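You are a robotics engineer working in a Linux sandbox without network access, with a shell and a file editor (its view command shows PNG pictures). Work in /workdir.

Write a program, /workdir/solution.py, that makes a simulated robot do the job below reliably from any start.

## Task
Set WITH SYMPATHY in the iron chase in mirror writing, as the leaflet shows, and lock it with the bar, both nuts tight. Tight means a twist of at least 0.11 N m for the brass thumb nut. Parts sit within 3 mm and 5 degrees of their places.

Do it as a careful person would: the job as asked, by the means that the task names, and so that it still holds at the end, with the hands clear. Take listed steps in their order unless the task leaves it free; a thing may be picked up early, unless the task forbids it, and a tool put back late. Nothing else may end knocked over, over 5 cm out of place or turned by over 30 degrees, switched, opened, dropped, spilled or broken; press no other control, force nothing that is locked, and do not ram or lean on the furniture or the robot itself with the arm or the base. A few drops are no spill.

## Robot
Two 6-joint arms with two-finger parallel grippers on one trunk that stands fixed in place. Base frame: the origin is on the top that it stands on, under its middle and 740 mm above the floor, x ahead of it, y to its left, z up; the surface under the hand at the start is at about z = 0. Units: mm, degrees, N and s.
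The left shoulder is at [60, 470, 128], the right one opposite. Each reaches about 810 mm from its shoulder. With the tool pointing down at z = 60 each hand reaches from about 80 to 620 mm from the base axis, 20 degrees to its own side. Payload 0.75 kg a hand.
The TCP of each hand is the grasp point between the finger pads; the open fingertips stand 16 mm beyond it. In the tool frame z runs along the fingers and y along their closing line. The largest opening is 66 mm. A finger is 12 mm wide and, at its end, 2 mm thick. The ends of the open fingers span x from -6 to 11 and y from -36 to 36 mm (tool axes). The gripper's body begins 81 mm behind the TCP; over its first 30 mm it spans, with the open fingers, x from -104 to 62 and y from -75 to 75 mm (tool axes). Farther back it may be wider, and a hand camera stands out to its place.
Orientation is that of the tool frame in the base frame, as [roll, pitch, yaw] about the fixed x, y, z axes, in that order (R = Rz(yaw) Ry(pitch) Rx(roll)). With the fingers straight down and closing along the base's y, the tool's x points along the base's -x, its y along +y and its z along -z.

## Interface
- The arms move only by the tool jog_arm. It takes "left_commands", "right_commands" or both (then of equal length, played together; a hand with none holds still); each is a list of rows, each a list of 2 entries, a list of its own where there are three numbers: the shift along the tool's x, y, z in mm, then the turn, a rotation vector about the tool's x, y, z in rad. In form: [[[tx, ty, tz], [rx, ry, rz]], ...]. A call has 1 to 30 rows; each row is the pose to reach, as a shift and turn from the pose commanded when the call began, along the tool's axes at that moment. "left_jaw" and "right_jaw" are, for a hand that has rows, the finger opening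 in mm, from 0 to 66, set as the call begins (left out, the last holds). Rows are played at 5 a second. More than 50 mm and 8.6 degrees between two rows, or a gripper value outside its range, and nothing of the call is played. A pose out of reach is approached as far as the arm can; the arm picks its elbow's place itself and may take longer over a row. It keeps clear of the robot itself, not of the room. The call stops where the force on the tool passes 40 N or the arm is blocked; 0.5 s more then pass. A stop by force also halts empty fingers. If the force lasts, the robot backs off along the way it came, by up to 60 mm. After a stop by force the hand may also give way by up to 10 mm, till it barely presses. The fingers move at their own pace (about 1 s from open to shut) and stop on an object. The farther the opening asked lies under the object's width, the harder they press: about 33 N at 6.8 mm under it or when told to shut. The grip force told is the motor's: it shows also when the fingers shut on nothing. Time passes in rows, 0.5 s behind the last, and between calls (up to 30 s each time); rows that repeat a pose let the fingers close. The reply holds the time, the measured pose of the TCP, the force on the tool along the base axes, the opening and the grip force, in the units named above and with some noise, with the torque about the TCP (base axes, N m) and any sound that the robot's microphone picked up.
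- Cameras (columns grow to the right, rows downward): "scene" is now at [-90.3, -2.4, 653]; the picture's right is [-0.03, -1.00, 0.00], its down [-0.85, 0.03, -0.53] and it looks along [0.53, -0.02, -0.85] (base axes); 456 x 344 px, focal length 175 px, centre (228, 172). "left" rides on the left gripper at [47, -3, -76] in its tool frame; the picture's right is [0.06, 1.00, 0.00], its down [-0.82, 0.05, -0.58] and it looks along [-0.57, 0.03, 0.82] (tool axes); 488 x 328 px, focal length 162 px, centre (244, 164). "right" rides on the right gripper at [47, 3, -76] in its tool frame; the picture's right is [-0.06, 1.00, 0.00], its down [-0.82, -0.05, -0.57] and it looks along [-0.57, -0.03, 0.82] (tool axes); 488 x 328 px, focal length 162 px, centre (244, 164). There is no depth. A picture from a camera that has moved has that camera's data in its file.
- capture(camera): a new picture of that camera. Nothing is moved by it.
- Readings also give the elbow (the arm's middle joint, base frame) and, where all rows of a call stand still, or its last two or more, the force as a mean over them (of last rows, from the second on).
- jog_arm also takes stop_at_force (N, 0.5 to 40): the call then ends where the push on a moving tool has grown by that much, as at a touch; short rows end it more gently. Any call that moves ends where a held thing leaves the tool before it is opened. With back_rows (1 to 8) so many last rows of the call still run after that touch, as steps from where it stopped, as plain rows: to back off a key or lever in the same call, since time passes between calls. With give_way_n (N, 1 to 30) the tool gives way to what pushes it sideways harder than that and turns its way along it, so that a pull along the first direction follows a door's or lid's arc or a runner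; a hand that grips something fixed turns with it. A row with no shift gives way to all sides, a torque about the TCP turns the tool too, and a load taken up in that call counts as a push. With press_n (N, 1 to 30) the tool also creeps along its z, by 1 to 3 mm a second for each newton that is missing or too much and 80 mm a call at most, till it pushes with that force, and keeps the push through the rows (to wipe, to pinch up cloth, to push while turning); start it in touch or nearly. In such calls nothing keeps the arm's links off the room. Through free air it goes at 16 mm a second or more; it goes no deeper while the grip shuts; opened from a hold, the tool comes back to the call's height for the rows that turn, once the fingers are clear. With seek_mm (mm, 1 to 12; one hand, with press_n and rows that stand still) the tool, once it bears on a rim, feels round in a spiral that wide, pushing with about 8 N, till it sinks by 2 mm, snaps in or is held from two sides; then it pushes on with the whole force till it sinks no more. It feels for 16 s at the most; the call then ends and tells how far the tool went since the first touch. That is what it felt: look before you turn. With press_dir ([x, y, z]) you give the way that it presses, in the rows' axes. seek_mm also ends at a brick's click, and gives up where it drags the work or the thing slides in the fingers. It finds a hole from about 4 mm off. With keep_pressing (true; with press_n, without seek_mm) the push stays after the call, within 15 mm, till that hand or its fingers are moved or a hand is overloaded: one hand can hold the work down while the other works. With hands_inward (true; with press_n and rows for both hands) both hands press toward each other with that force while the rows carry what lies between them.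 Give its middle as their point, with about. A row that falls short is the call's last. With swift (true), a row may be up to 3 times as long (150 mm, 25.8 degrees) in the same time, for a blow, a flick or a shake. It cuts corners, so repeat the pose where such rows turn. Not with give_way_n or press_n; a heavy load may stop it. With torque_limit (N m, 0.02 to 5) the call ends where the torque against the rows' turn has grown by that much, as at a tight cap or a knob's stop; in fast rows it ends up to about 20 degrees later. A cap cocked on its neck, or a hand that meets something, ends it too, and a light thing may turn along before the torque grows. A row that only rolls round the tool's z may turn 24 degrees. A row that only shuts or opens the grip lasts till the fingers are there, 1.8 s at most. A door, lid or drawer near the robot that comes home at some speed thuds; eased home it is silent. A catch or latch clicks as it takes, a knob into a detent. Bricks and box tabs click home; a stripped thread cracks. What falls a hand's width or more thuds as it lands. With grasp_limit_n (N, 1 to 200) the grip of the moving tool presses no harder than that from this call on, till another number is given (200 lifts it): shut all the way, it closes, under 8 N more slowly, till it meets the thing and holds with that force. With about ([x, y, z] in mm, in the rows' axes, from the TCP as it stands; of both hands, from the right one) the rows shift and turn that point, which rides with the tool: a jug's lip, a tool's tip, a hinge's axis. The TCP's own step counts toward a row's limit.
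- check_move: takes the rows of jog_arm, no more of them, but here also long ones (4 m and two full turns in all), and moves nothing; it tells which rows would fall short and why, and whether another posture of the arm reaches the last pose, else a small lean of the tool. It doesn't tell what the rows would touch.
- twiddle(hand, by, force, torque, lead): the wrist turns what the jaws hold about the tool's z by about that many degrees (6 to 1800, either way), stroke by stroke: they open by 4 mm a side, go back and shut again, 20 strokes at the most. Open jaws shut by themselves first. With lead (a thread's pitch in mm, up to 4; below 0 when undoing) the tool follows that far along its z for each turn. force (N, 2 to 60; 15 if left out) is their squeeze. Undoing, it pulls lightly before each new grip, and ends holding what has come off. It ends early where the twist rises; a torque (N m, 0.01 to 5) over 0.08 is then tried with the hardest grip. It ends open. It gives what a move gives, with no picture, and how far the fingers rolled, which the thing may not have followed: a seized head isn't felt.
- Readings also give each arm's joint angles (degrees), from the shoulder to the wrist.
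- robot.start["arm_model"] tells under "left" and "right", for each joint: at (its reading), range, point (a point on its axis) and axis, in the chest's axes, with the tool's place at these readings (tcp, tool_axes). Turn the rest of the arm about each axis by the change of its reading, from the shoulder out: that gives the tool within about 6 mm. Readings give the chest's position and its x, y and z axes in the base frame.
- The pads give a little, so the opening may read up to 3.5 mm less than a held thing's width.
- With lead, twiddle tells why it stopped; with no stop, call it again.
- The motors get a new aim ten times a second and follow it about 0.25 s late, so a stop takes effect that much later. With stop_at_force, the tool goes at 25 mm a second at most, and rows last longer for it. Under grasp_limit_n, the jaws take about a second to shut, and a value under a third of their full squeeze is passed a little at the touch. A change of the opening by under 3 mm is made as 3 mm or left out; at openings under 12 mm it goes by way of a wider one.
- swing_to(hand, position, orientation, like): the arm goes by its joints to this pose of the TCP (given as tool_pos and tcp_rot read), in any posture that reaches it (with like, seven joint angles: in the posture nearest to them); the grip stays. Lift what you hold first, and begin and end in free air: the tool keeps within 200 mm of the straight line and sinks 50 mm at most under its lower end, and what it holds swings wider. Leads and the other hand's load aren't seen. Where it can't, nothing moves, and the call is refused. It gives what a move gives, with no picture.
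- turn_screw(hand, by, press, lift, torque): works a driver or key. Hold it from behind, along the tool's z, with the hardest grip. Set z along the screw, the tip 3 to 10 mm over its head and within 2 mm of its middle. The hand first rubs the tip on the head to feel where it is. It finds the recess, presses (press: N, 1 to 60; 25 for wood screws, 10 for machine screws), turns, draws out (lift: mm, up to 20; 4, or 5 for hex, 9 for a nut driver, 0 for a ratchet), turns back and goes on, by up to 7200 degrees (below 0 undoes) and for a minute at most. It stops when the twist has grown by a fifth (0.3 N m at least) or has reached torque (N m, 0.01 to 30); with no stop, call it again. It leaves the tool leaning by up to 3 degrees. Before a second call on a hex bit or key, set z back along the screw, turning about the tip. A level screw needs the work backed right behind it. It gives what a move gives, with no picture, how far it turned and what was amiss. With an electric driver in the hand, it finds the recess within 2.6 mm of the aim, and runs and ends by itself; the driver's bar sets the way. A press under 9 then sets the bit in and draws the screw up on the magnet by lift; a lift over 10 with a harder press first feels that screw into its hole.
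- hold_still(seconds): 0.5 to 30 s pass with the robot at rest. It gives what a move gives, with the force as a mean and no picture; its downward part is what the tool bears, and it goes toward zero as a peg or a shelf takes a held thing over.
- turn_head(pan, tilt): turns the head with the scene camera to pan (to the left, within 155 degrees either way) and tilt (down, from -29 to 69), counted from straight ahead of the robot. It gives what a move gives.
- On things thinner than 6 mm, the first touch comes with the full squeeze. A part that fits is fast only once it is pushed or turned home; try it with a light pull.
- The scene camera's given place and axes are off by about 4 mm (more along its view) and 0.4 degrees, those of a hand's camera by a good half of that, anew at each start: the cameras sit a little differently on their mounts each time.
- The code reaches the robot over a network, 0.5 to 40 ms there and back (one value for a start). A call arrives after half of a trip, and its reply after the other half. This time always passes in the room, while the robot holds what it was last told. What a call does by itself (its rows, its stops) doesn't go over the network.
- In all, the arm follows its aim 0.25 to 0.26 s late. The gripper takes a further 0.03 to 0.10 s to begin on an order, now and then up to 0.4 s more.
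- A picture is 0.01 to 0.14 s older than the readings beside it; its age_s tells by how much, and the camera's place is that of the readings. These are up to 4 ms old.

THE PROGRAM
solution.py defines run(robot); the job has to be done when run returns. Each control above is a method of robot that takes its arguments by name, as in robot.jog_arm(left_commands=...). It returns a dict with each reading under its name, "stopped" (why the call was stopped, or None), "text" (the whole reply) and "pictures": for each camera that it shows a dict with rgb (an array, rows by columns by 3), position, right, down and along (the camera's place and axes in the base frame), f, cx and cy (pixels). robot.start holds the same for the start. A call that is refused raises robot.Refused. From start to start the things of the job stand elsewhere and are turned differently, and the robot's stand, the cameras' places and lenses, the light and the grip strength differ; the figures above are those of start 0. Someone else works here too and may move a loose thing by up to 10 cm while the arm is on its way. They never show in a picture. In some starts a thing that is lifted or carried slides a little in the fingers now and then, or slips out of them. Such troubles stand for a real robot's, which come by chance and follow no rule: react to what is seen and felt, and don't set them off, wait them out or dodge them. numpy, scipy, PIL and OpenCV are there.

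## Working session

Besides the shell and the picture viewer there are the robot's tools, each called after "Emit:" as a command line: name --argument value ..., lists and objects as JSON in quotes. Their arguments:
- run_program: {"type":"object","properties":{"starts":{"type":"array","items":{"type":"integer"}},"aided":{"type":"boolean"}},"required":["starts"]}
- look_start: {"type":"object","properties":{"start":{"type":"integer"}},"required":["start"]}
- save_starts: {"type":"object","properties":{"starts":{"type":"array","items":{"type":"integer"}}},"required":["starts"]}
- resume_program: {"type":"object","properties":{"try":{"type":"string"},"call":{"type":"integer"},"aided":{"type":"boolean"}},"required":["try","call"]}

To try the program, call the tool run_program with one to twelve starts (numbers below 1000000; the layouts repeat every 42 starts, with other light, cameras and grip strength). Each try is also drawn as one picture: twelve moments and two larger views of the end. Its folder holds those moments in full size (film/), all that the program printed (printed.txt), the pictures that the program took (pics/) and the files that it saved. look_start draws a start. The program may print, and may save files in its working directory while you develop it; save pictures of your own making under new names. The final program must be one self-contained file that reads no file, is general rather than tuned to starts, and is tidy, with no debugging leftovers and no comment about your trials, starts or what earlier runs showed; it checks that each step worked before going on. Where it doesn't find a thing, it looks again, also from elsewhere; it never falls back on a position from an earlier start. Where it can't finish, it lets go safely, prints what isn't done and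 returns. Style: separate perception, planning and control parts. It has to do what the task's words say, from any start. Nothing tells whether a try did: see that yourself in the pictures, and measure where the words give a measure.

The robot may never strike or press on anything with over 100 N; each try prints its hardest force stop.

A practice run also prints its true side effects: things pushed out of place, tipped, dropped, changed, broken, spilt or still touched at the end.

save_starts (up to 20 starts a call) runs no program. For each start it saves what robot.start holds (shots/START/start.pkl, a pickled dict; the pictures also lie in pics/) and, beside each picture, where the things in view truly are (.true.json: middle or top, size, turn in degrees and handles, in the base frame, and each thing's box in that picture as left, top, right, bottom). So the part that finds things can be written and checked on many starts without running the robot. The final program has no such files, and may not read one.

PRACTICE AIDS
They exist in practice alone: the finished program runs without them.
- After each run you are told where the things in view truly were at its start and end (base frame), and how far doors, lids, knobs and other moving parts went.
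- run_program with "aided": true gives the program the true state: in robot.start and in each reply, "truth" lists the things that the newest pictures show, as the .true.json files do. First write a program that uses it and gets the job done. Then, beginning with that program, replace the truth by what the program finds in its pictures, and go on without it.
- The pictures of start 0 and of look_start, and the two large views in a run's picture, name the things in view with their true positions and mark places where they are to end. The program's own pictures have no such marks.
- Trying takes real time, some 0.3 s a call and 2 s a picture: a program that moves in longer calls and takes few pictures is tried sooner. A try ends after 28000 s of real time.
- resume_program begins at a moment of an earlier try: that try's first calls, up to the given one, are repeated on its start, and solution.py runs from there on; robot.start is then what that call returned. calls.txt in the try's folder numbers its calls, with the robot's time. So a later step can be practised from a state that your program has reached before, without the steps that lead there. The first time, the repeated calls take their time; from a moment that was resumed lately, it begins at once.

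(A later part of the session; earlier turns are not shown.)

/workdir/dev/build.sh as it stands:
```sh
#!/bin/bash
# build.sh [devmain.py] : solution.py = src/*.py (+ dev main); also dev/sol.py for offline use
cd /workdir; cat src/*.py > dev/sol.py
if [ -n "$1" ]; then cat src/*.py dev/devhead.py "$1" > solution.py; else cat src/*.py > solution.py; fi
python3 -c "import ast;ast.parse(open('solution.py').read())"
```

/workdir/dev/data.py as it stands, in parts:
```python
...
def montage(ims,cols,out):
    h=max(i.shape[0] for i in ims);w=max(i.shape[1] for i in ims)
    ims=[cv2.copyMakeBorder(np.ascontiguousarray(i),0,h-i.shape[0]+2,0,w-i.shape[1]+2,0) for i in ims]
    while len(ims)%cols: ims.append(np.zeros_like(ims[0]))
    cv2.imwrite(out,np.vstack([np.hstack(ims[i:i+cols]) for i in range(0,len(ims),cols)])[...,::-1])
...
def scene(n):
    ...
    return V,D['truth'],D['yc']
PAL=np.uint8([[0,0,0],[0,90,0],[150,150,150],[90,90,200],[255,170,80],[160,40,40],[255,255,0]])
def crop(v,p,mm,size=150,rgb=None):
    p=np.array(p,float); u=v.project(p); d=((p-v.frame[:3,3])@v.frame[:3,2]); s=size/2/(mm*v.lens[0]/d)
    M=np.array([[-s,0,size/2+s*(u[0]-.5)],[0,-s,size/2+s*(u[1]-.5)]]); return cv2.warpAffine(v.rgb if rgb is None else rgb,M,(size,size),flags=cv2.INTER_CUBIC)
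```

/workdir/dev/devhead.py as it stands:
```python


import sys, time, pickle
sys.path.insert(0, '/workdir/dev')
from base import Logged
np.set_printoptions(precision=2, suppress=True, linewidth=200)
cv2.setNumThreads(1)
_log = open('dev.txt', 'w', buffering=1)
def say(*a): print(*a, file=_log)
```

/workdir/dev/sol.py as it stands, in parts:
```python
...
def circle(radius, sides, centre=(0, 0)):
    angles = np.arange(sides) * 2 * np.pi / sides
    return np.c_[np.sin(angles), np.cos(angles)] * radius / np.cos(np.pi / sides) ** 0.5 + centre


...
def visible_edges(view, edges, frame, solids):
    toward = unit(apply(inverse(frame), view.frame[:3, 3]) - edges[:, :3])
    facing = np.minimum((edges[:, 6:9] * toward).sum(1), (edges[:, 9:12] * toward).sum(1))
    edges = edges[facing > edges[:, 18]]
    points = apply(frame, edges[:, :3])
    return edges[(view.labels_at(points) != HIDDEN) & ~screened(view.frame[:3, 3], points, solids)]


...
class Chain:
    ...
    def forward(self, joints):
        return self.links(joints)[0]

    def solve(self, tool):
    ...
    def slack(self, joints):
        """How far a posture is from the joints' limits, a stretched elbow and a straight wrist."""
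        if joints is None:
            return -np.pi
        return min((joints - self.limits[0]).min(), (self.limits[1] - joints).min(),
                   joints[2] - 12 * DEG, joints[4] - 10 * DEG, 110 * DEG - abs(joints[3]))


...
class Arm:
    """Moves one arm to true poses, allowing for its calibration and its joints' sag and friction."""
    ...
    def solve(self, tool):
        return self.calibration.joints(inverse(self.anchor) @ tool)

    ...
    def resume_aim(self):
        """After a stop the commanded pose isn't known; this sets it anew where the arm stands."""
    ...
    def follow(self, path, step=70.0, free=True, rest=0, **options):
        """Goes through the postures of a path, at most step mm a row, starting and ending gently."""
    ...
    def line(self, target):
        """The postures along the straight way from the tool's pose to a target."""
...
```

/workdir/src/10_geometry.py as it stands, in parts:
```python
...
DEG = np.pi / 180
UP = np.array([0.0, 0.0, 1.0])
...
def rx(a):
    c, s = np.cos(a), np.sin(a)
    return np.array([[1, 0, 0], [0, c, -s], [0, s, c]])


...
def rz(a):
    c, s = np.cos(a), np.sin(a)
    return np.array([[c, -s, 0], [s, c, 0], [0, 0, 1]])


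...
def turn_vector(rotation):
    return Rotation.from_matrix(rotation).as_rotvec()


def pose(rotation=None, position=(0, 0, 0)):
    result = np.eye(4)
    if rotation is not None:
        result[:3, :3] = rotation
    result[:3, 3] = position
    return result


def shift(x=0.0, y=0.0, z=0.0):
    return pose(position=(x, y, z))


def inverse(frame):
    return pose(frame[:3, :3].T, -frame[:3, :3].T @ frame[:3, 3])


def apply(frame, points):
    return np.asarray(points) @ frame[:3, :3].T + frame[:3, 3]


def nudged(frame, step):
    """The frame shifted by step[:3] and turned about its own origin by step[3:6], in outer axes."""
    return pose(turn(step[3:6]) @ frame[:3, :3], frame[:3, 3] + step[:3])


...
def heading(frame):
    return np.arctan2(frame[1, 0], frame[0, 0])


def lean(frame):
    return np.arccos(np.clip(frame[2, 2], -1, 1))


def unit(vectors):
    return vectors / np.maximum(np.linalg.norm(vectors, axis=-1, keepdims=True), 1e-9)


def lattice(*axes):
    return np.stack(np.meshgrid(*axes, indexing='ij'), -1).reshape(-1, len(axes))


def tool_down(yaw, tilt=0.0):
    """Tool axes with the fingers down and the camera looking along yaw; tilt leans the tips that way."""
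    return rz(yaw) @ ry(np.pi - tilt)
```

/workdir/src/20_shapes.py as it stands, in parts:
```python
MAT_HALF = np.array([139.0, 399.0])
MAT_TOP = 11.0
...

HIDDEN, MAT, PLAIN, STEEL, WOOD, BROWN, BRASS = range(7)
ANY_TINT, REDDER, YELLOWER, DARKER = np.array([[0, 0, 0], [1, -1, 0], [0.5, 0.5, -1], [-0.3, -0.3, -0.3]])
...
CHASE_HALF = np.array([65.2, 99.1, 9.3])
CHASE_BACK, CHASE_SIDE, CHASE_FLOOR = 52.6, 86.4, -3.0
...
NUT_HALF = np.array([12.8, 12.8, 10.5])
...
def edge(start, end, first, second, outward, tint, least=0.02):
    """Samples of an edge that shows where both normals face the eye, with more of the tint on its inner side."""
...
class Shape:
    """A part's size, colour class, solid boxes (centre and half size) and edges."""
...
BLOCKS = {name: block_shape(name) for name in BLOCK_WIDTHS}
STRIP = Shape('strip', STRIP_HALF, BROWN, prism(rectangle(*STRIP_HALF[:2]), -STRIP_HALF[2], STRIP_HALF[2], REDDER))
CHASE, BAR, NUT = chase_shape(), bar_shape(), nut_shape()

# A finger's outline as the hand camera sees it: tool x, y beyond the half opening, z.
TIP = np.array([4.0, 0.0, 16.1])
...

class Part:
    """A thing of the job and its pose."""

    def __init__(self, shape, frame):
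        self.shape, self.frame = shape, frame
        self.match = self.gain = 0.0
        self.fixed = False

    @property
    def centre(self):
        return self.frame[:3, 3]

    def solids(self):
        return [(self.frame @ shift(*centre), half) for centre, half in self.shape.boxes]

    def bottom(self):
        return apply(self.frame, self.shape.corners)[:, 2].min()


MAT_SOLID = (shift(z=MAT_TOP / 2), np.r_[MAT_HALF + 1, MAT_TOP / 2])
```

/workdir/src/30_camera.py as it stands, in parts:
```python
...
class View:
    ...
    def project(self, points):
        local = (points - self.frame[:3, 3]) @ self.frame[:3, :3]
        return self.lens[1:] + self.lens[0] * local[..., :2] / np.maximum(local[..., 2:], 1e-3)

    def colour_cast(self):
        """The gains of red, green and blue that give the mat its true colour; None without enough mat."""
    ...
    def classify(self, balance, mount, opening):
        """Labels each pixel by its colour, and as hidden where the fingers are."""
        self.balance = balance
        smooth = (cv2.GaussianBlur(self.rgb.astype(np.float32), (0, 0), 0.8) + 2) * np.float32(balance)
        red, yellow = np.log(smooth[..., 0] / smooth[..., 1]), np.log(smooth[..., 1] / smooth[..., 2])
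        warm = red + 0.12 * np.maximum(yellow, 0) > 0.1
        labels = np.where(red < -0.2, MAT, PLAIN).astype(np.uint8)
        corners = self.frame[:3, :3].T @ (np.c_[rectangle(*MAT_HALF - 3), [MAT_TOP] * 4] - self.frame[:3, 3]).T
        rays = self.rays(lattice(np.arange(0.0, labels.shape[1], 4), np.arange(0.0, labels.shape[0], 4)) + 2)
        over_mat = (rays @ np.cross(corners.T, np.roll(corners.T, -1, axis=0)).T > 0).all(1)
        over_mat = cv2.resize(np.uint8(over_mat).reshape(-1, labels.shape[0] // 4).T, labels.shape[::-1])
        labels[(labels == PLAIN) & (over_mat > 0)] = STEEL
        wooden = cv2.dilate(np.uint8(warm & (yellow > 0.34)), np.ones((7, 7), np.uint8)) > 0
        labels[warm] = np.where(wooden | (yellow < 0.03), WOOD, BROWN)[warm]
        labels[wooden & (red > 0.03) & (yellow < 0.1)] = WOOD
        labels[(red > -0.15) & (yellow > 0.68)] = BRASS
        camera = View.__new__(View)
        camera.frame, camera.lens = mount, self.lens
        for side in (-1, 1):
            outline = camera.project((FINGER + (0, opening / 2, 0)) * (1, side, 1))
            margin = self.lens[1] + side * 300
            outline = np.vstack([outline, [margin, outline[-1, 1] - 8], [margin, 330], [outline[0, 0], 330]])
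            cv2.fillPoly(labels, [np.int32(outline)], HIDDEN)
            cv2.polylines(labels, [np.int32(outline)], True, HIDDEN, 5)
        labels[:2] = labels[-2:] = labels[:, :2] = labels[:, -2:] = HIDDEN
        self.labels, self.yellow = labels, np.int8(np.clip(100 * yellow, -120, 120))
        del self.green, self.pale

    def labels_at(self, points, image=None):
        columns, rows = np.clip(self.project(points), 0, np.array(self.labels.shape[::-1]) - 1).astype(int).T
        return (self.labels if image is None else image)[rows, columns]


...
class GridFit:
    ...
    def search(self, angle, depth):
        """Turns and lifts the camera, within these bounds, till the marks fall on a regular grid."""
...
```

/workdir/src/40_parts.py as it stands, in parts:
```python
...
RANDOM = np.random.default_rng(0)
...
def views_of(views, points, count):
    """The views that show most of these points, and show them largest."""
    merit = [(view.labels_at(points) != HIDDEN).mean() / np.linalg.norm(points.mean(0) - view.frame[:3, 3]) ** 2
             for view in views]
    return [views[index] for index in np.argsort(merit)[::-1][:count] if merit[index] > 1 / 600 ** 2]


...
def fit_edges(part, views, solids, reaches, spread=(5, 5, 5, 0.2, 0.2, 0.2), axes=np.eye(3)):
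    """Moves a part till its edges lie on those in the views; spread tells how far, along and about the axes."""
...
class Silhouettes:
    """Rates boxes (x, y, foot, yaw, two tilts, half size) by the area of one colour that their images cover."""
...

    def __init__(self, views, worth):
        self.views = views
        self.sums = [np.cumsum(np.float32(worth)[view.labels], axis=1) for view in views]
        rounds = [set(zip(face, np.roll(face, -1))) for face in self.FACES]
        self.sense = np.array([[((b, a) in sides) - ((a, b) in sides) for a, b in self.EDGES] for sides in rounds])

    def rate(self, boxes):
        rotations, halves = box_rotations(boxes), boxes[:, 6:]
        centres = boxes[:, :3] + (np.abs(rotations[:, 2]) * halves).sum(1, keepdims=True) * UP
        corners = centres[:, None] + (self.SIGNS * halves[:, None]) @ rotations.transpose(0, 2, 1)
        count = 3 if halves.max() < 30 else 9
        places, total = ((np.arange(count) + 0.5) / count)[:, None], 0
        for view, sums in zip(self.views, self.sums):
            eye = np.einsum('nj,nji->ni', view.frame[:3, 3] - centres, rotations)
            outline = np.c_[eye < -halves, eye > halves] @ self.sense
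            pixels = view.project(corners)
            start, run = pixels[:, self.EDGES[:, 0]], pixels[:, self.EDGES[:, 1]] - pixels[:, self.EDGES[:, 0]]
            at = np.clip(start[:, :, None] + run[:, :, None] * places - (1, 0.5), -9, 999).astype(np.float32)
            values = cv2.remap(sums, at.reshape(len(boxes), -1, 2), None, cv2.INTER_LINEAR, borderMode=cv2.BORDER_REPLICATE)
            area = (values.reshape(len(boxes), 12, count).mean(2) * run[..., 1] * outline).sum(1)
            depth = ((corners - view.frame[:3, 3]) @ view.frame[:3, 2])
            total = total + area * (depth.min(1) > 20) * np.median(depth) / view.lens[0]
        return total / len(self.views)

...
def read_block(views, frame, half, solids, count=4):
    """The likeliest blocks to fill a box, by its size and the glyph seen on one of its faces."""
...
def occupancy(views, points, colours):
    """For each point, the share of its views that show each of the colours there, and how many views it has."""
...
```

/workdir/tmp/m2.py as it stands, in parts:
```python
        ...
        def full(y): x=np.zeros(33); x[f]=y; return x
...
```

```bash
cd /workdir; python3 - <<'E'
import re
s=open('src/20_shapes.py').read()
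s=s.replace("HIDDEN, MAT, PLAIN, STEEL, WOOD, BROWN, BRASS = range(7)","HIDDEN, MAT, PLAIN, STEEL, WOOD, BRASS = range(6)")
s=s.replace("STRIP_HALF, BROWN,","STRIP_HALF, WOOD,")
i=s.index("# A finger's outline"); j=s.index("class Part:")
s=s[:i]+'''# A finger's outline as the hand camera sees it, in tool axes; y counts from the half opening.
TIP = np.array([3.8, 0.0, 16.1])
FINGER = np.array([[-17.1, 4.5, -28.9], [-1.25, 0.1, 16.1], [8.85, 0.1, 16.1], [8.85, 2.1, 15], [14.5, 14.55, -13],
                   [29, 16, -47.5], [29, 90, -47.5], [-9, 90, -90], [-40, 10, -90]])


def fingers_shape(opening):
    edges = []
    for side in (-1, 1):
        outline = (FINGER + (0, opening / 2, 0)) * (1, side, 1)
        for index, outward in ((0, (0, -side, 0)), (1, (0, -side, 0)), (3, (1, 0, 1))):
            edges.append(edge(*outline[index:index + 2], -UP, -UP, np.array(outward), DARKER))
    return Shape('fingers', np.zeros(3), HIDDEN, edges)


'''+s[j:]
s=s.replace("self.match = self.gain = 0.0\n        self.fixed = False","self.match = self.gain = self.support = 0.0\n        self.views, self.information, self.flat, self.set = [], None, False, False")
open('src/20_shapes.py','w').write(s)
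s=open('src/30_camera.py').read()
i=s.index("        wooden = "); j=s.index("        labels[:2] = ")
s=s[:i]+'''        labels[warm] = WOOD
        labels[ndimage.binary_fill_holes(warm) & ~warm & (red > -0.1) & (cv2.blur(np.float32(warm), (21, 21)) > 0.4)] = WOOD
        labels[(red > -0.15) & (yellow > 0.68)] = BRASS
        for side in (-1, 1):
            outline = np.int32(self.project(apply(self.frame @ inverse(mount), (FINGER + (0, opening / 2, 0)) * (1, side, 1))))
            cv2.fillPoly(labels, [outline], HIDDEN)
            cv2.polylines(labels, [outline], True, HIDDEN, 5)
'''+s[j:]
s=s.replace("np.maximum(local[..., 2:], 1e-3)\n\n    def colour","np.maximum(local[..., 2:], 0.1)\n\n    def colour")
open('src/30_camera.py','w').write(s)
s=open('dev/data.py').read()
s=s.replace("[255,170,80],[160,40,40],","[255,170,80],")
open('dev/data.py','w').write(s)
s=open('src/40_parts.py').read()
s+='''

def footprint_fits(cells, half, pitch):
    """For each cell, how well a part's footprint there fits the occupied cells, and at which yaw."""
    reach = int(np.hypot(*half[:2]) / pitch) + 3
    offsets = lattice(*[np.arange(-reach, reach + 1) * pitch] * 2)
    yaws = np.arange(0, np.pi, 4 * DEG) if half.max() > 30 else [0]
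    fits = []
    for yaw in yaws:
        beyond = (np.abs(offsets @ rz(yaw)[:2, :2]) - half[:2]).max(1).reshape(2 * reach + 1, -1)
        inside, around = beyond <= 0, (beyond > 4) & (beyond < 12)
        kernel = inside / inside.sum() - (0.7 if half.max() > 30 else 0.3) * around / around.sum()
        fits.append(cv2.filter2D(cells, -1, np.float32(kernel), borderType=cv2.BORDER_CONSTANT))
    return np.max(fits, 0), np.array(yaws)[np.argmax(fits, 0)]


class Bench:
    """The parts as last seen."""

    PITCH = 4.0
    WORTH = {WOOD: (0, -1, -1, -1, 1, -0.3), BRASS: (0, -0.6, -1, -1, -0.2, 1), STEEL: (0, -1, 0, 1, 0, 0)}

    def __init__(self):
        self.parts = []

    def named(self, name):
        return [part for part in self.parts if part.shape.name == name]

    def solids(self, centre, radius, but=None):
        near = [part for part in self.parts if part is not but
                and np.linalg.norm(part.centre - centre) < radius + np.linalg.norm(part.shape.half)]
        return [MAT_SOLID] + [solid for part in near for solid in part.solids()]

    def around(self, part, but=None):
        return self.solids(part.centre, np.linalg.norm(part.shape.half) + 25, but or part)

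    def level(self, places, chase=True):
        """The height of the table, the mat or the chase's floor at these places."""
        height = MAT_TOP * (np.abs(places[..., :2]) < MAT_HALF + 1).all(-1)
        for part in self.named('chase') * chase:
            inside = (np.abs((places[..., :2] - part.centre[:2]) @ part.frame[:2, :2]) < CHASE_HALF[:2]).all(-1)
            height = np.where(inside, part.centre[2] + CHASE_FLOOR, height)
        return height

    def fit(self, part, views, reaches=(4, 2.5, 1.5), but=None):
        """Fits a part to the views: lying flat if it seems to, else freely."""
        solids = self.around(part, but)
        fit_edges(part, views, solids, reaches, (3, 3, 1.5, 0.04, 0.04, 0.2) if part.flat else (4, 4, 4, 0.2, 0.2, 0.2))
        axis = np.abs(part.frame[2, :3]).argmax()
        upright = part.frame[:3, axis] * np.sign(part.frame[2, axis])
        gap = self.level(part.centre, part.shape is not CHASE) + part.shape.half[axis] - part.centre[2]
        part.flat, part.views = False, views
        if upright[2] > np.cos(min(8 * DEG, 2.5 / part.shape.half.max() * 2)) and abs(gap) < 3:
            flat = Part(part.shape, nudged(part.frame, np.r_[gap * UP, np.cross(upright, UP)]))
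            fit_edges(flat, views, solids, (2, 1.5), (3, 3, 1e-3, 1e-5, 1e-5, 0.2))
            if flat.match > 0.85 * part.match:
                part.__dict__.update(flat.__dict__, flat=True, views=views, set=part.set)
        return part

    def best_block(self, views, frame, half, but=None):
        solids = self.solids(frame[:3, 3], 50, but)
        choices = read_block(views, frame, half, solids)
        return max((self.fit(choice, views, but=but) for choice in choices), key=lambda part: part.gain, default=None)

    def _find_block(self, views, place):
        silhouettes = Silhouettes(views, self.WORTH[WOOD])
        boxes = np.r_[place[:2], self.level(place), 0, 0, 0, 13, 13, 12] + RANDOM.uniform(-1, 1, (400, 9)) * (
            7, 7, 0, np.pi / 4, 0, 0, 7, 7, 4)
        spread = np.array([3, 3, 0, 0.2, 0, 0, 2, 2, 2])
        found = [self.best_block(views, *silhouettes.search(boxes, spread, block_misfit))]
        for _ in range(2):
            if found[-1] is None or found[-1].match < 0.6:
                boxes[:, 2:6] = RANDOM.uniform(-1, 1, (400, 4)) * (8, np.pi, 0.6, 0.6) + (5, 0, 0, 0)
                spread[2:6] = 3, 0.25, 0.25, 0.25
                found.append(self.best_block(views, *silhouettes.search(boxes, spread, block_misfit, 20)))
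        return max(filter(None, found), key=lambda part: part.gain, default=None)

    def _find_other(self, shape, views, place, yaw):
        box = np.r_[place[:2], self.level(place, shape is not CHASE), yaw, 0, 0, shape.half]
        spread = np.array([3, 3, 0, 0.03, 0, 0, 0, 0, 0])
        if shape is NUT:
            box[2], box[6:] = box[2] + 12, (10, 10, 4.5)
        frame, _ = Silhouettes(views, self.WORTH[shape.colour]).search(box[None], spread, rounds=8)
        if shape is NUT:
            frame = shift(*frame[:2, 3], box[2] - 12 + NUT_HALF[2])
        frames = [frame, frame @ pose(rz(np.pi))][:2 if shape is CHASE else 1]
        return max((self.fit(Part(shape, frame), views) for frame in frames), key=lambda part: part.gain)

    def discover(self, views, low, high, log=lambda *a: None):
        """Adds the parts that the views show between two corners and that aren't known yet."""
        axes = [np.arange(a, b, self.PITCH) for a, b in zip(low, high)]
        places, size = lattice(*axes, [0.0]), [len(axis) for axis in axes]
        colours, ground = (STEEL, WOOD, BRASS), self.level(places, False)[:, None]
        shares = [occupancy(views, places + (ground + height) * UP, colours) for height in (5, 15)]
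        maps = np.max([np.clip(share * 2 - 1, 0, 1) * np.minimum(seen / 2, 1) for share, seen in shares], 0)
        maps = dict(zip(colours, np.float32(maps)))

        def covered(part, margin):
            local = apply(inverse(part.frame), places + part.centre[2] * UP)
            return (np.abs(local) < part.shape.half + margin).all(1)

        for shape, count in ((CHASE, 1), (BAR, 1), (NUT, 2), (STRIP, 2), (None, 14)):
            cells = maps[shape.colour if shape else WOOD]
            for part in self.parts:
                cells[covered(part, 5) & (part.shape is not CHASE or shape is BAR)] = 0
            fits, yaws = footprint_fits(cells.reshape(size), shape.half if shape else np.ones(3) * 8, self.PITCH)
            fits, yaws = fits.ravel(), yaws.ravel()
            for _ in range(count + 4 if shape else 30):
                index = fits.argmax()
                if fits[index] < 0.35 or shape and len(self.named(shape.name)) >= count:
                    break
                place = places[index] + (ground[index] + 12) * UP
                outline = apply(pose(rz(yaws[index]), place), (shape or NUT).corners)
                chosen = views_of(views, np.vstack([outline, place]), 7)
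                part = chosen and (self._find_other(shape, chosen, place, yaws[index]) if shape
                                   else self._find_block(chosen, place))
                fits[np.linalg.norm(places - places[index], axis=1) < (30 if shape else 12)] = 0
                log(shape and shape.name, place, part)
                if part and part.match > 0.35 and not any(
                        other.shape is not CHASE and (np.abs(apply(inverse(other.frame), part.centre)) < other.shape.half + 3).all()
                        for other in self.parts):
                    self.parts.append(part)
                    fits[covered(part, 7)] = 0
'''
open('src/40_parts.py','w').write(s)
E
dev/build.sh; cat > dev/e_disc.py <<'E'
import sys,time; sys.path.insert(0,'/workdir/dev')
from data import *
cv2.setNumThreads(1)
def key(t): return 'butterfly' if 'butter' in t['name'] else t['name'].split()[1].upper() if 'letter' in t['name'] else t['name'].split()[-1]
def desc(p): return f"{p.shape.name}({p.centre[0]:.0f},{p.centre[1]:.0f},{p.centre[2]:.0f}) y{heading(p.frame)/DEG:.0f} t{lean(p.frame)/DEG:.0f} m{p.match:.2f} g{p.gain:.0f} v{len(p.views)}{'F' if p.flat else ''}"
def compare(n,B,T,dt,verbose=False):
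    left=list(B.parts); bad=[]
    for t in T:
        p=min(left,key=lambda p:np.linalg.norm(p.centre[:2]-t['centre'][:2])); d=np.linalg.norm(p.centre[:2]-t['centre'][:2])
        td=f"{key(t)}{t['centre']} y{t['yaw']} t{t['tilt']}"
        if d>8: bad.append('MISSED '+td); continue
        left.remove(p); per=180 if key(t) in ('I','strip') else 360
        dy=(heading(p.frame)/DEG-t['yaw']-(90 if key(t) in('chase','strip') else 0)+per/2)%per-per/2
        if p.shape.name!=key(t) or d>2 or abs(lean(p.frame)/DEG-t['tilt'])>4 or (abs(dy)>4 and t['tilt']<10): bad.append(f"{td} -> {desc(p)}")
    print(n,f'{dt:.1f}s',len(B.parts),'min m %.2f'%min(p.match for p in B.parts),'| extra:','; '.join(desc(p) for p in left))
    for b in bad: print('     ',b)
if __name__=='__main__':
  for n in [int(a) for a in sys.argv[1:] if a.isdigit()] or scene(None):
    V,T,yc=scene(n); B=Bench(); t0=time.time()
    if 'all' not in sys.argv: V=[v for v in V if v.kind=='survey']
    B.discover(V,(-230,-500),(175,500),*([lambda s,pl,p:print('   ',s,pl,p and desc(p))] if 'v' in sys.argv else []))
    compare(n,B,T,time.time()-t0)
E
python3 dev/e_disc.py 13 v
```

```text
Traceback (most recent call last):
  File "/workdir/dev/e_disc.py", line 21, in <module>
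    B.discover(V,(-230,-500),(175,500),*([lambda s,pl,p:print('   ',s,pl,p and desc(p))] if 'v' in sys.argv else []))
    ~~~~~~~~~~^^^^^^^^^^^^^^^^^^^^^^^^^^^^^^^^^^^^^^^^^^^^^^^^^^^^^^^^^^^^^^^^^^^^^^^^^^^^^^^^^^^^^^^^^^^^^^^^^^^^^^^
  File "/workdir/dev/sol.py", line 863, in discover
    part = chosen and (self._find_other(shape, chosen, place, yaws[index]) if shape
                       ~~~~~~~~~~~~~~~~^^^^^^^^^^^^^^^^^^^^^^^^^^^^^^^^^^^
  File "/workdir/dev/sol.py", line 831, in _find_other
    frame, _ = Silhouettes(views, self.WORTH[shape.colour]).search(box[None], spread, rounds=8)
               ~~~~~~~~~~~~~~~~~~~~~~~~~~~~~~~~~~~~~~~~~~~~~~~~~~~^^^^^^^^^^^^^^^^^^^^^^^^^^^^^
  File "/workdir/dev/sol.py", line 697, in search
    boxes = np.vstack([best, best[RANDOM.integers(10, size=110)] + steps])
                             ~~~~^^^^^^^^^^^^^^^^^^^^^^^^^^^^^^^
IndexError: index 3 is out of bounds for axis 0 with size 1
```

```bash
cd /workdir; sed -i 's/RANDOM.integers(10, size=110)/RANDOM.integers(len(best), size=110)/' src/40_parts.py; dev/build.sh; python3 dev/e_disc.py 13 v
```

```text
    chase [-42.   0.  23.] chase(-42,0,20) y0 t0 m0.86 g453 v7F
    bar [74.  0. 23.] bar(73,0,18) y0 t6 m0.84 g181 v7
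    nut [ 118. -100.   23.] nut(116,-99,21) y3 t0 m0.83 g79 v5F
    nut [-38. 232.  23.] nut(-38,235,22) y0 t0 m0.83 g100 v7F
    strip [   6. -304.   23.] strip(7,-305,17) y83 t0 m0.87 g192 v7F
    strip [106. 280.  23.] strip(104,286,18) y2 t5 m0.80 g165 v7
    None [ -30. -368.   23.] W(-27,-366,18) y34 t94 m0.40 g2 v5
    None [-162.   72.   12.] W(-165,67,14) y-67 t90 m0.61 g29 v6F
    None [-90. 396.  23.] M(-89,392,29) y-110 t88 m0.46 g10 v4
    None [-42. 132.  23.] S(-39,130,23) y-110 t0 m0.81 g133 v7F
    None [ 126. -276.   23.] Y(127,-275,23) y71 t0 m0.77 g183 v7F
    None [-186. -264.   12.] H(-182,-266,12) y60 t0 m0.70 g71 v4F
    None [-174.  168.   12.] T(-172,165,9) y42 t90 m0.63 g52 v5F
    None [-38. 172.  23.] M(-37,173,21) y-150 t101 m0.44 g10 v7
    None [-142.  272.   12.] W(-152,276,11) y5 t0 m0.40 g0 v5F
    None [ -86. -436.   12.] A(-89,-431,7) y-62 t179 m0.73 g43 v3
    None [-150. -384.   12.] Y(-153,-381,17) y46 t24 m0.65 g55 v3
    None [-170.  344.   12.] butterfly(-159,352,21) y-129 t25 m0.51 g28 v3
    None [-154. -204.   12.] W(-161,-185,11) y-147 t0 m0.20 g-94 v5F
    None [-170. -180.   12.] butterfly(-160,-188,15) y-54 t7 m0.32 g-33 v5
    None [-150. -192.   12.] butterfly(-160,-190,18) y-57 t16 m0.75 g154 v6
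    None [ -30. -188.   23.] I(-30,-186,23) y-97 t0 m0.78 g119 v7F
    None [-14. 488.  12.] S(-3,503,5) y90 t47 m0.26 g-36 v7
    None [-98. 488.  12.] butterfly(-103,482,28) y-148 t30 m0.25 g-19 v5
    None [ -2. 488.  12.] I(-0,502,4) y-74 t72 m0.30 g-29 v7
    None [-110.  488.   12.] butterfly(-108,493,11) y-136 t55 m0.21 g-27 v5
    None [-94. 372.  23.] H(-91,390,22) y-17 t0 m0.69 g36 v5F
    None [-18. 180.  23.] butterfly(-32,167,23) y106 t0 m0.47 g23 v7F
    None [ 10. 488.  12.] I(-0,502,5) y-69 t78 m0.29 g-33 v7
    None [ -82. -448.   12.] A(-89,-431,7) y-62 t179 m0.74 g38 v3
    None [-26. 488.  12.] butterfly(-30,497,20) y-21 t18 m0.16 g-100 v7
    None [-130.  476.   12.] None
13 5.6s 20 min m 0.40 | extra: bar(73,0,18) y0 t6 m0.84 g181 v7; nut(116,-99,21) y3 t0 m0.83 g79 v5F; nut(-38,235,22) y0 t0 m0.83 g100 v7F; strip(7,-305,17) y83 t0 m0.87 g192 v7F
      W[-152.  275.   18.] y-174.0 t38 -> W(-152,276,11) y5 t0 m0.40 g0 v5F
      butterfly[-159.  353.   18.] y-128.0 t16 -> butterfly(-159,352,21) y-129 t25 m0.51 g28 v3
      M[-34. 175.  23.] y-73.0 t0 -> M(-37,173,21) y-150 t101 m0.44 g10 v7
      P[ -89. -431.   10.] y102.0 t90 -> A(-89,-431,7) y-62 t179 m0.73 g43 v3
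      A[-91. 390.  23.] y-17.0 t0 -> M(-89,392,29) y-110 t88 m0.46 g10 v4
      T[ -28. -367.   23.] y-67.0 t0 -> W(-27,-366,18) y34 t94 m0.40 g2 v5
      H[-164.   67.   11.] y24.0 t90 -> W(-165,67,14) y-67 t90 m0.61 g29 v6F
      strip[104. 279.  18.] y-88.0 t0 -> strip(104,286,18) y2 t5 m0.80 g165 v7
```

```bash
cd /workdir; cat >> dev/data.py <<'E'
def show(views,frame,half=None,part=None,size=130,mm=38,labels=False,solids=[]):
    ims=[]
    for v in views:
        p=frame[:3,3]; u=v.project(p); d=((p-v.frame[:3,3])@v.frame[:3,2]); s=size/2/(mm*v.lens[0]/d)
        im=crop(v,p,mm,size,PAL[v.labels] if labels else np.uint8(255*(v.rgb/255.)**.7)).copy(); to=lambda P:np.int32((size/2-s*(v.project(P)-u))*8)
        if part is not None:
            for q in to(apply(frame,visible_edges(v,part.shape.edges,frame,solids)[:,:3])): cv2.circle(im,tuple(map(int,q)),5,(255,0,0),-1,cv2.LINE_AA,3)
        elif half is not None:
            c=to(apply(frame,Silhouettes.SIGNS*half))
            for a,b in Silhouettes.EDGES: cv2.line(im,tuple(map(int,c[a])),tuple(map(int,c[b])),(255,0,0),1,cv2.LINE_AA,3)
        ims.append(im)
    return ims
E
cat > tmp/t.py <<'E'
import sys; sys.path.insert(0,'dev')
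from e_disc import *
V,T,yc=scene(13); V=[v for v in V if v.kind=='survey']; ims=[]
for pl in ([-30,-368,23],[-162,72,12],[-90,396,23],[-38,172,23],[-142,272,12],[-86,-436,12]):
    place=np.array(pl,float); B=Bench(); W=views_of(V,np.vstack([NUT.corners+place,place]),7)
    S=Silhouettes(W,B.WORTH[WOOD])
    boxes = np.r_[place[:2], B.level(place), 0, 0, 0, 13, 13, 12] + RANDOM.uniform(-1, 1, (400, 9)) * (7, 7, 0, np.pi / 4, 0, 0, 7, 7, 4)
    f,h=S.search(boxes,np.array([3, 3, 0, 0.2, 0, 0, 2, 2, 2]),block_misfit); print(f[:3,3],heading(f)/DEG,2*h,[desc(p) for p in read_block(W,f,h,[])])
    for l in (0,1): r=show(W,f,h,labels=l); ims+=r+[r[0]*0]*(7-len(r))
montage(ims,14,'tmp/m.png')
E
python3 tmp/t.py
```

```text
[ -25.35 -364.89   21.46] 41.210049209454965 [37.6  19.3  20.91] []
[-166.01   63.64   14.48] -50.21568628244491 [21.41 32.5  28.97] ['W(-167,64,14) y0 t90 m0.00 g0 v0', 'W(-167,64,14) y0 t90 m0.00 g0 v0', 'M(-167,64,14) y0 t90 m0.00 g0 v0', 'M(-167,64,14) y0 t90 m0.00 g0 v0']
[-90.63 392.35  23.68] -13.23259936896298 [22.08 29.8  25.35] ['A(-91,392,24) y-13 t0 m0.00 g0 v0', 'Y(-91,392,24) y167 t0 m0.00 g0 v0', 'W(-91,392,24) y-13 t0 m0.00 g0 v0', 'A(-91,392,24) y167 t0 m0.00 g0 v0']
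[-33.31 170.49  20.84] 4.413396910477901 [25.79 48.66 19.67] ['butterfly(-33,170,22) y-86 t0 m0.00 g0 v0', 'butterfly(-33,170,22) y94 t0 m0.00 g0 v0', 'butterfly(-33,170,20) y94 t180 m0.00 g0 v0', 'butterfly(-33,170,20) y-86 t180 m0.00 g0 v0']
[-151.75  275.11   12.09] 4.911844263867383 [30.4  30.56 24.19] ['W(-152,275,13) y5 t0 m0.00 g0 v0', 'M(-152,275,13) y-175 t0 m0.00 g0 v0', 'W(-152,275,13) y95 t0 m0.00 g0 v0', 'W(-152,275,13) y-85 t0 m0.00 g0 v0']
[ -89.53 -430.8     9.84] -63.421622847629564 [25.05 29.78 19.67] ['M(-90,-431,9) y-63 t180 m0.00 g0 v0', 'M(-90,-431,9) y117 t180 m0.00 g0 v0', 'A(-90,-431,9) y-63 t180 m0.00 g0 v0', 'A(-90,-431,9) y117 t180 m0.00 g0 v0']
```

View /workdir/tmp/m.png

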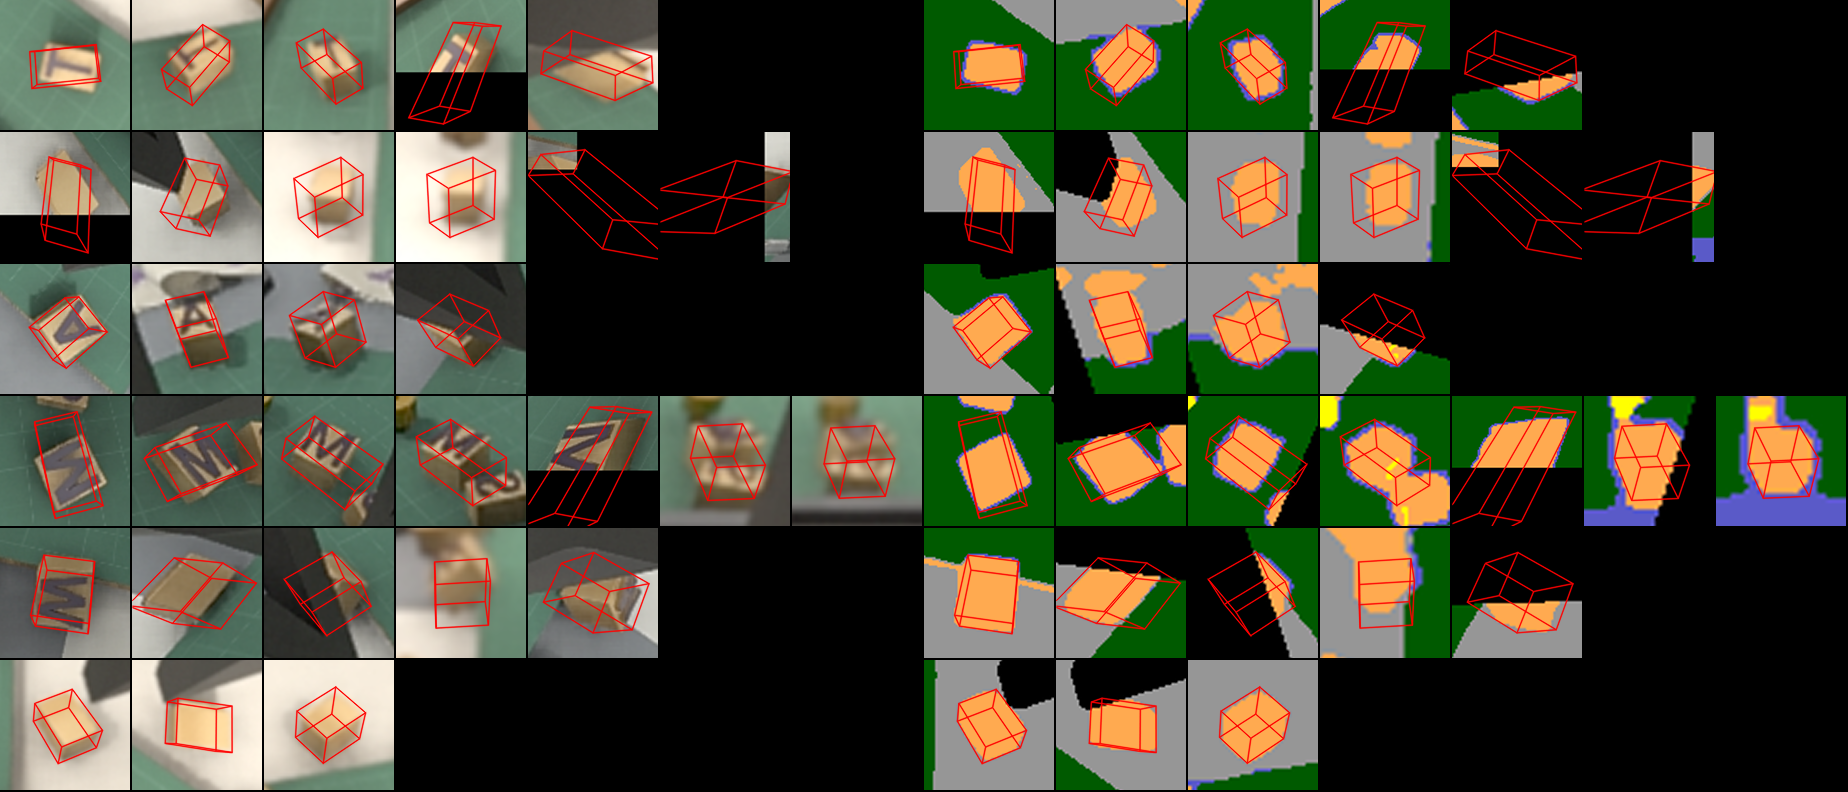

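```bash
cd /workdir; python3 - <<'E'
s=open('src/40_parts.py').read()
s=s.replace('''    def __init__(self, views, worth):
        self.views = views
        self.sums = [np.cumsum(np.float32(worth)[view.labels], axis=1) for view in views]
''','''    def __init__(self, views, worth, place):
        self.views, self.sums = views, []
        for view in views:
            sums = np.cumsum(cv2.GaussianBlur(np.float32(worth)[view.labels], (0, 0), 1), axis=1)
            sums -= sums[:, int(np.clip(view.project(place)[0], 0, sums.shape[1] - 1)), None]
            sight = place - view.frame[:3, 3]
            self.sums.append(sums * np.float32(150 * (sight @ view.frame[:3, 2]) ** 3 / (sight @ sight) / view.lens[0] ** 2))
''')
s=s.replace("count = 3 if halves.max() < 30 else 9","count = 6 if halves.max() < 30 else 16")
s=s.replace('''            depth = ((corners - view.frame[:3, 3]) @ view.frame[:3, 2])
            total = total + area * (depth.min(1) > 20) * np.median(depth) / view.lens[0]
''','''            total = total + area * (((corners - view.frame[:3, 3]) @ view.frame[:3, 2]).min(1) > 20)
''')
s=s.replace("Silhouettes(views, self.WORTH[WOOD])","Silhouettes(views, self.WORTH[WOOD], place)").replace("Silhouettes(views, self.WORTH[shape.colour])","Silhouettes(views, self.WORTH[shape.colour], place)")
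s=s.replace("if upright[2] > np.cos(min(8 * DEG, 2.5 / part.shape.half.max() * 2)) and abs(gap) < 3:","if np.delete(np.abs(part.frame[2, :3]) * part.shape.half, axis).max() < 2.5 and abs(gap) < 3:")
open('src/40_parts.py','w').write(s)
E
dev/build.sh; python3 dev/e_disc.py
```

```text
0 3.8s 21 min m 0.37 | extra: bar(72,0,18) y-0 t0 m0.86 g197 v7F; nut(30,135,22) y-1 t0 m0.88 g122 v7F; nut(-2,-149,21) y1 t0 m0.78 g105 v7F; strip(83,-347,17) y11 t0 m0.89 g160 v7F; I(1,504,3) y108 t59 m0.37 g-7 v7
3 5.2s 20 min m 0.47 | extra: bar(72,-0,19) y0 t0 m0.84 g188 v7F; nut(106,-206,22) y-2 t0 m0.86 g112 v7F; nut(9,224,22) y-0 t0 m0.86 g112 v7F; strip(40,-400,7) y173 t2 m0.47 g16 v5
7 6.4s 20 min m 0.70 | extra: bar(72,0,19) y0 t0 m0.85 g204 v6F; nut(77,-126,21) y-3 t0 m0.91 g89 v4F; nut(19,170,22) y-3 t0 m0.87 g96 v7F; strip(45,-290,17) y-0 t0 m0.89 g181 v7F
      H[-168. -128.   11.] y25.0 t90 -> A(-168,-128,10) y-33 t180 m0.84 g102 v6
      P[-130. -429.   10.] y104.0 t90 -> A(-130,-429,8) y104 t178 m0.74 g43 v3
9 3.3s 20 min m 0.74 | extra: bar(73,-25,19) y165 t0 m0.90 g222 v7F; nut(-48,-130,21) y-0 t0 m0.81 g93 v5F; nut(-135,200,21) y-3 t0 m0.87 g118 v7F; strip(128,-311,17) y68 t0 m0.94 g206 v7F
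13 4.9s 20 min m 0.63 | extra: bar(72,0,19) y0 t0 m0.78 g154 v7F; nut(116,-99,21) y3 t0 m0.83 g79 v5F; nut(-38,235,22) y0 t0 m0.83 g100 v7F; strip(7,-305,17) y83 t0 m0.87 g191 v7F
      P[ -89. -431.   10.] y102.0 t90 -> A(-89,-431,7) y-62 t179 m0.73 g42 v3
      H[-164.   67.   11.] y24.0 t90 -> A(-164,67,12) y-3 t180 m0.74 g46 v6F
19 3.9s 20 min m 0.41 | extra: bar(127,-166,18) y5 t0 m0.41 g7 v7F; nut(111,64,22) y-2 t0 m0.87 g54 v4F; nut(54,20,22) y-4 t0 m0.90 g102 v5F; strip(45,-290,17) y0 t0 m0.90 g188 v7F
25 3.5s 20 min m 0.51 | extra: bar(72,-0,18) y-0 t0 m0.75 g151 v7F; nut(-36,164,21) y0 t0 m0.82 g84 v7F; nut(128,-132,21) y3 t0 m0.85 g90 v6F; strip(-41,-404,6) y163 t0 m0.51 g26 v6F
36 5.6s 19 min m 0.65 | extra: bar(72,0,19) y0 t0 m0.79 g158 v7F; nut(60,124,22) y-4 t0 m0.90 g129 v6F; strip(95,-295,17) y10 t0 m0.83 g169 v7F; butterfly(-173,-371,12) y-82 t180 m0.70 g14 v1F
      H[-169.   23.   11.] y-32.0 t90 -> A(-171,25,10) y147 t86 m0.80 g47 v3
      S[-158.  213.    9.] y32.0 t90 -> Y(-158,212,7) y101 t90 m0.65 g69 v6
      MISSED P[-176. -360.   12.] y96.0 t0
37 3.9s 19 min m 0.74 | extra: bar(72,0,19) y-0 t0 m0.83 g185 v7F; nut(4,237,22) y-0 t0 m0.87 g100 v7F; strip(61,-359,17) y13 t0 m0.91 g119 v6F
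38 3.9s 20 min m 0.57 | extra: bar(109,-51,18) y18 t0 m0.74 g123 v5F; nut(99,76,22) y-1 t0 m0.85 g63 v6F; nut(-18,265,22) y-1 t0 m0.85 g82 v7F; strip(111,-307,17) y105 t0 m0.90 g161 v7F
      W[-131.  286.   23.] y114.0 t0 -> A(-130,283,23) y115 t0 m0.57 g19 v3F
      P[-161. -183.   10.] y-1.0 t90 -> H(-161,-183,8) y-1 t179 m0.73 g73 v5
      A[-114.  429.   12.] y124.0 t90 -> M(-114,429,9) y-14 t88 m0.79 g37 v3
41 4.5s 20 min m 0.56 | extra: bar(72,0,19) y0 t0 m0.78 g153 v7F; nut(94,205,22) y-2 t0 m0.85 g118 v7F; nut(-35,-208,22) y-2 t0 m0.87 g96 v7F; strip(107,-231,17) y172 t0 m0.85 g221 v7F
      S[-166.   64.   15.] y107.0 t90 -> H(-166,66,15) y-165 t90 m0.56 g30 v6F
      P[-170. -130.   10.] y-164.0 t90 -> H(-170,-131,11) y-136 t90 m0.57 g36 v5F
      A[-47. 428.  12.] y42.0 t90 -> M(-46,429,11) y84 t84 m0.63 g61 v7
```

```bash
cd /workdir; cat >> dev/data.py <<'E'
def mosaic(V,z=15,s=1,x0=-240,x1=260,y0=-520,y1=520):
    xs=np.arange(x1,x0,-1/s); ys=np.arange(y1,y0,-1/s)
    P=np.stack([*np.meshgrid(xs,ys,indexing='ij'),np.full((len(xs),len(ys)),z)],-1); acc=0; W=1e-30
    for v in V:
        d=v.frame[:3,3]-P; w=(unit(d)[...,2]**12*(v.labels_at(P.reshape(-1,3)).reshape(P.shape[:2])>0))[...,None]**2
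        uv=(v.project(P)-.5).astype(np.float32); acc=acc+w*cv2.remap(v.rgb,uv,None,cv2.INTER_LINEAR); W=W+w
    return np.uint8(acc/W)
E
cat > tmp/t.py <<'E'
import sys; sys.path.insert(0,'dev')
from e_disc import *
ims=[]
for n in (36,37,3,19):
    V,T,yc=scene(n); ims.append(mosaic([v for v in V if v.kind=='survey'],s=.8))
montage(ims,2,'tmp/m.png')
E
python3 tmp/t.py
```

```text
(no output)
```

View /workdir/tmp/m.png

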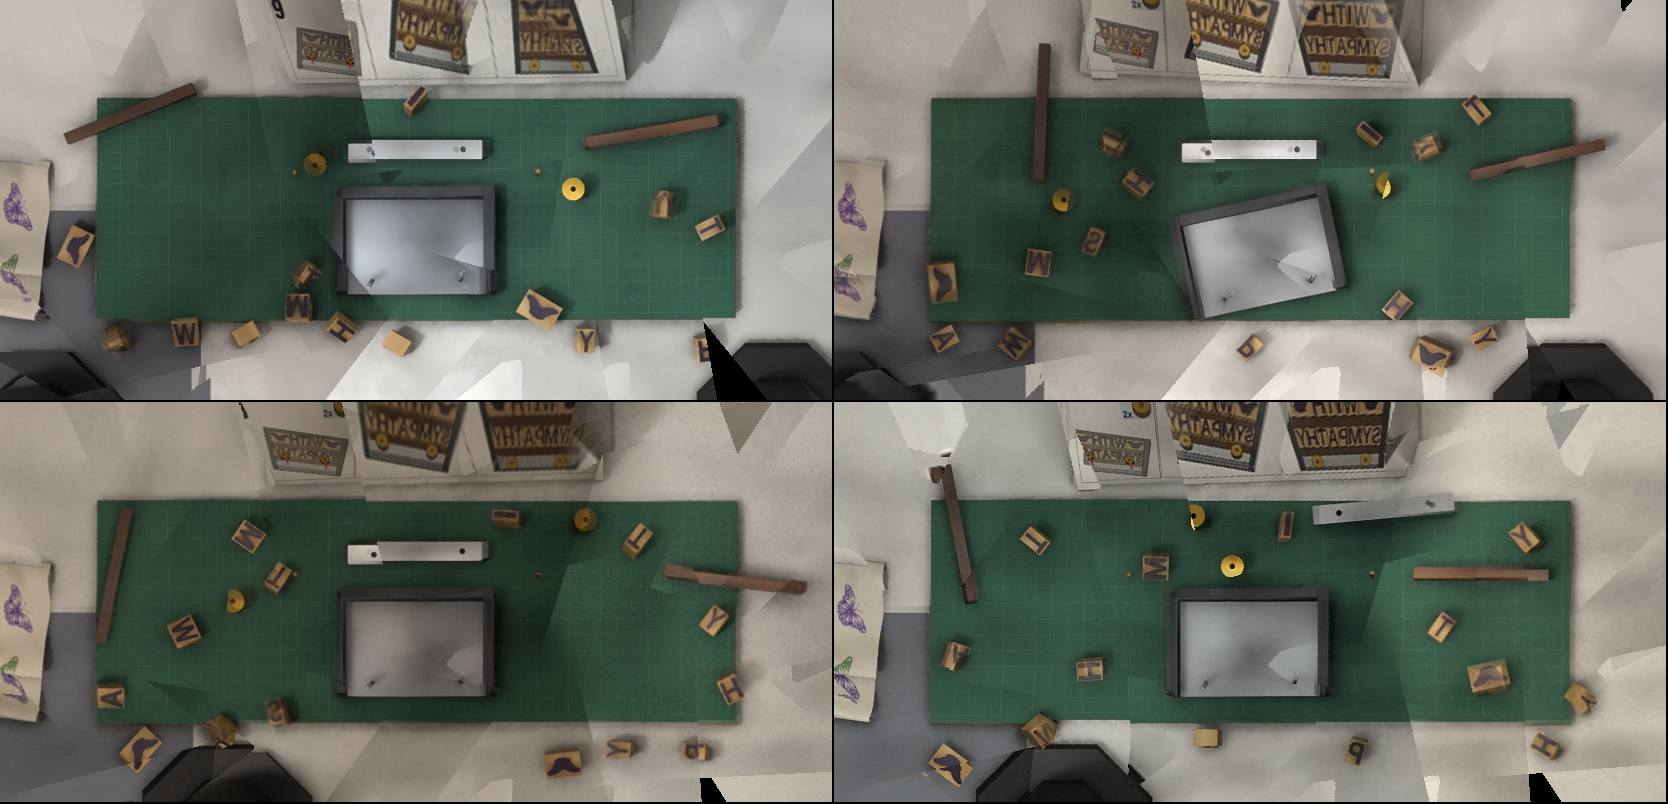

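```bash
cd /workdir; cat > dev/x_probe.py <<'E'
def run(robot):
    mat=np.eye(4); a=Arm(robot,'left',mat); a.resume_aim()
    a.follow([a.chain.solve(pose(tool_down(0),(260,250,130)))]); rng=np.random.default_rng(0); out=[]; n=0
    t0=time.time()
    while len(out)<700 and time.time()-t0<240:
        if len(out)%2: p=(rng.uniform(90,270),rng.uniform(-150,200),rng.uniform(20,160))
        else: p=(rng.uniform(100,260),rng.uniform(250,620),rng.uniform(20,160))
        T=pose(rz(rng.uniform(-3.14,3.14))@rx(rng.uniform(0,.7)*rng.integers(2))@tool_down(rng.uniform(-3.14,3.14)),p); q=a.chain.solve(T)
        if a.chain.slack(q)<3*DEG: continue
        d=inverse(a.chain.forward(a.aim))@T
        r=robot.check_move(left_commands=[[d[:3,3].tolist(),turn_vector(d[:3,:3]).tolist()]])
        out.append((T,q,{k:v for k,v in r.items() if k!='pictures'}))
    pickle.dump(out,open('probe.pkl','wb')); print(len(out),time.time()-t0)
E
dev/build.sh dev/x_probe.py
```

```text
(no output)
```

Emit:
run_program --starts '[11]' --aided true

```text
start 11: the program ran to its end; ended at 10 s after 702 calls; force stops 0; side effects: none; picture: runs/017_start11/film.png
truly, at the start (base frame, mm): iron chase middle [297.0, 135.0, 26.0], turned -90.0 degrees; butterfly block middle [178.0, -136.0, 12.0], turned 94.0 degrees; letter w block middle [245.0, 424.0, 23.0], turned -91.0 degrees; letter i block middle [359.0, -78.0, 23.0], turned 70.0 degrees; letter t block middle [245.0, 336.0, 23.0], turned 13.0 degrees; letter h block middle [172.0, 109.0, 12.0], turned 38.0 degrees; butterfly block middle [190.0, 553.0, 12.0], turned -3.0 degrees; letter s block middle [205.0, 307.0, 23.0], turned -16.0 degrees; letter y block middle [470.0, -186.0, 23.0], turned 16.0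 degrees; letter m block middle [376.0, 269.0, 23.0], turned -52.0 degrees; letter p block middle [211.0, -251.0, 23.0], turned 123.0 degrees; letter a block middle [246.0, 560.0, 12.0], turned -171.0 degrees; letter t block middle [419.0, -155.0, 23.0], turned -9.0 degrees; letter h block middle [315.0, 350.0, 23.0], turned 14.0 degrees; letter y block middle [269.0, -179.0, 23.0], turned 6.0 degrees; spacing strip middle [415.0, 463.0, 18.0], turned -109.0 degrees
truly, at the end (base frame, mm): iron chase middle [297.0, 135.0, 26.0], turned -90.0 degrees; butterfly block middle [178.0, -136.0, 12.0], turned 94.0 degrees; letter w block middle [245.0, 424.0, 23.0], turned -91.0 degrees; letter i block middle [359.0, -78.0, 23.0], turned 70.0 degrees; letter t block middle [245.0, 336.0, 23.0], turned 13.0 degrees; letter h block middle [172.0, 109.0, 12.0], turned 38.0 degrees; butterfly block middle [190.0, 553.0, 12.0], turned -3.0 degrees; letter s block middle [205.0, 307.0, 23.0], turned -16.0 degrees; letter y block middle [470.0, -186.0, 23.0], turned 16.0 degrees; letter m block middle [376.0, 269.0, 23.0], turned -52.0 degrees; letter p block middle [211.0, -251.0, 23.0], turned 123.0 degrees; letter a block middle [246.0, 560.0, 12.0], turned -171.0 degrees; letter t block middle [419.0, -155.0, 23.0], turned -9.0 degrees; letter h block middle [315.0, 350.0, 23.0], turned 14.0 degrees; letter y block middle [269.0, -179.0, 23.0], turned 6.0 degrees; spacing strip middle [415.0, 463.0, 18.0], turned -109.0 degrees
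700 109.00008583068848
```

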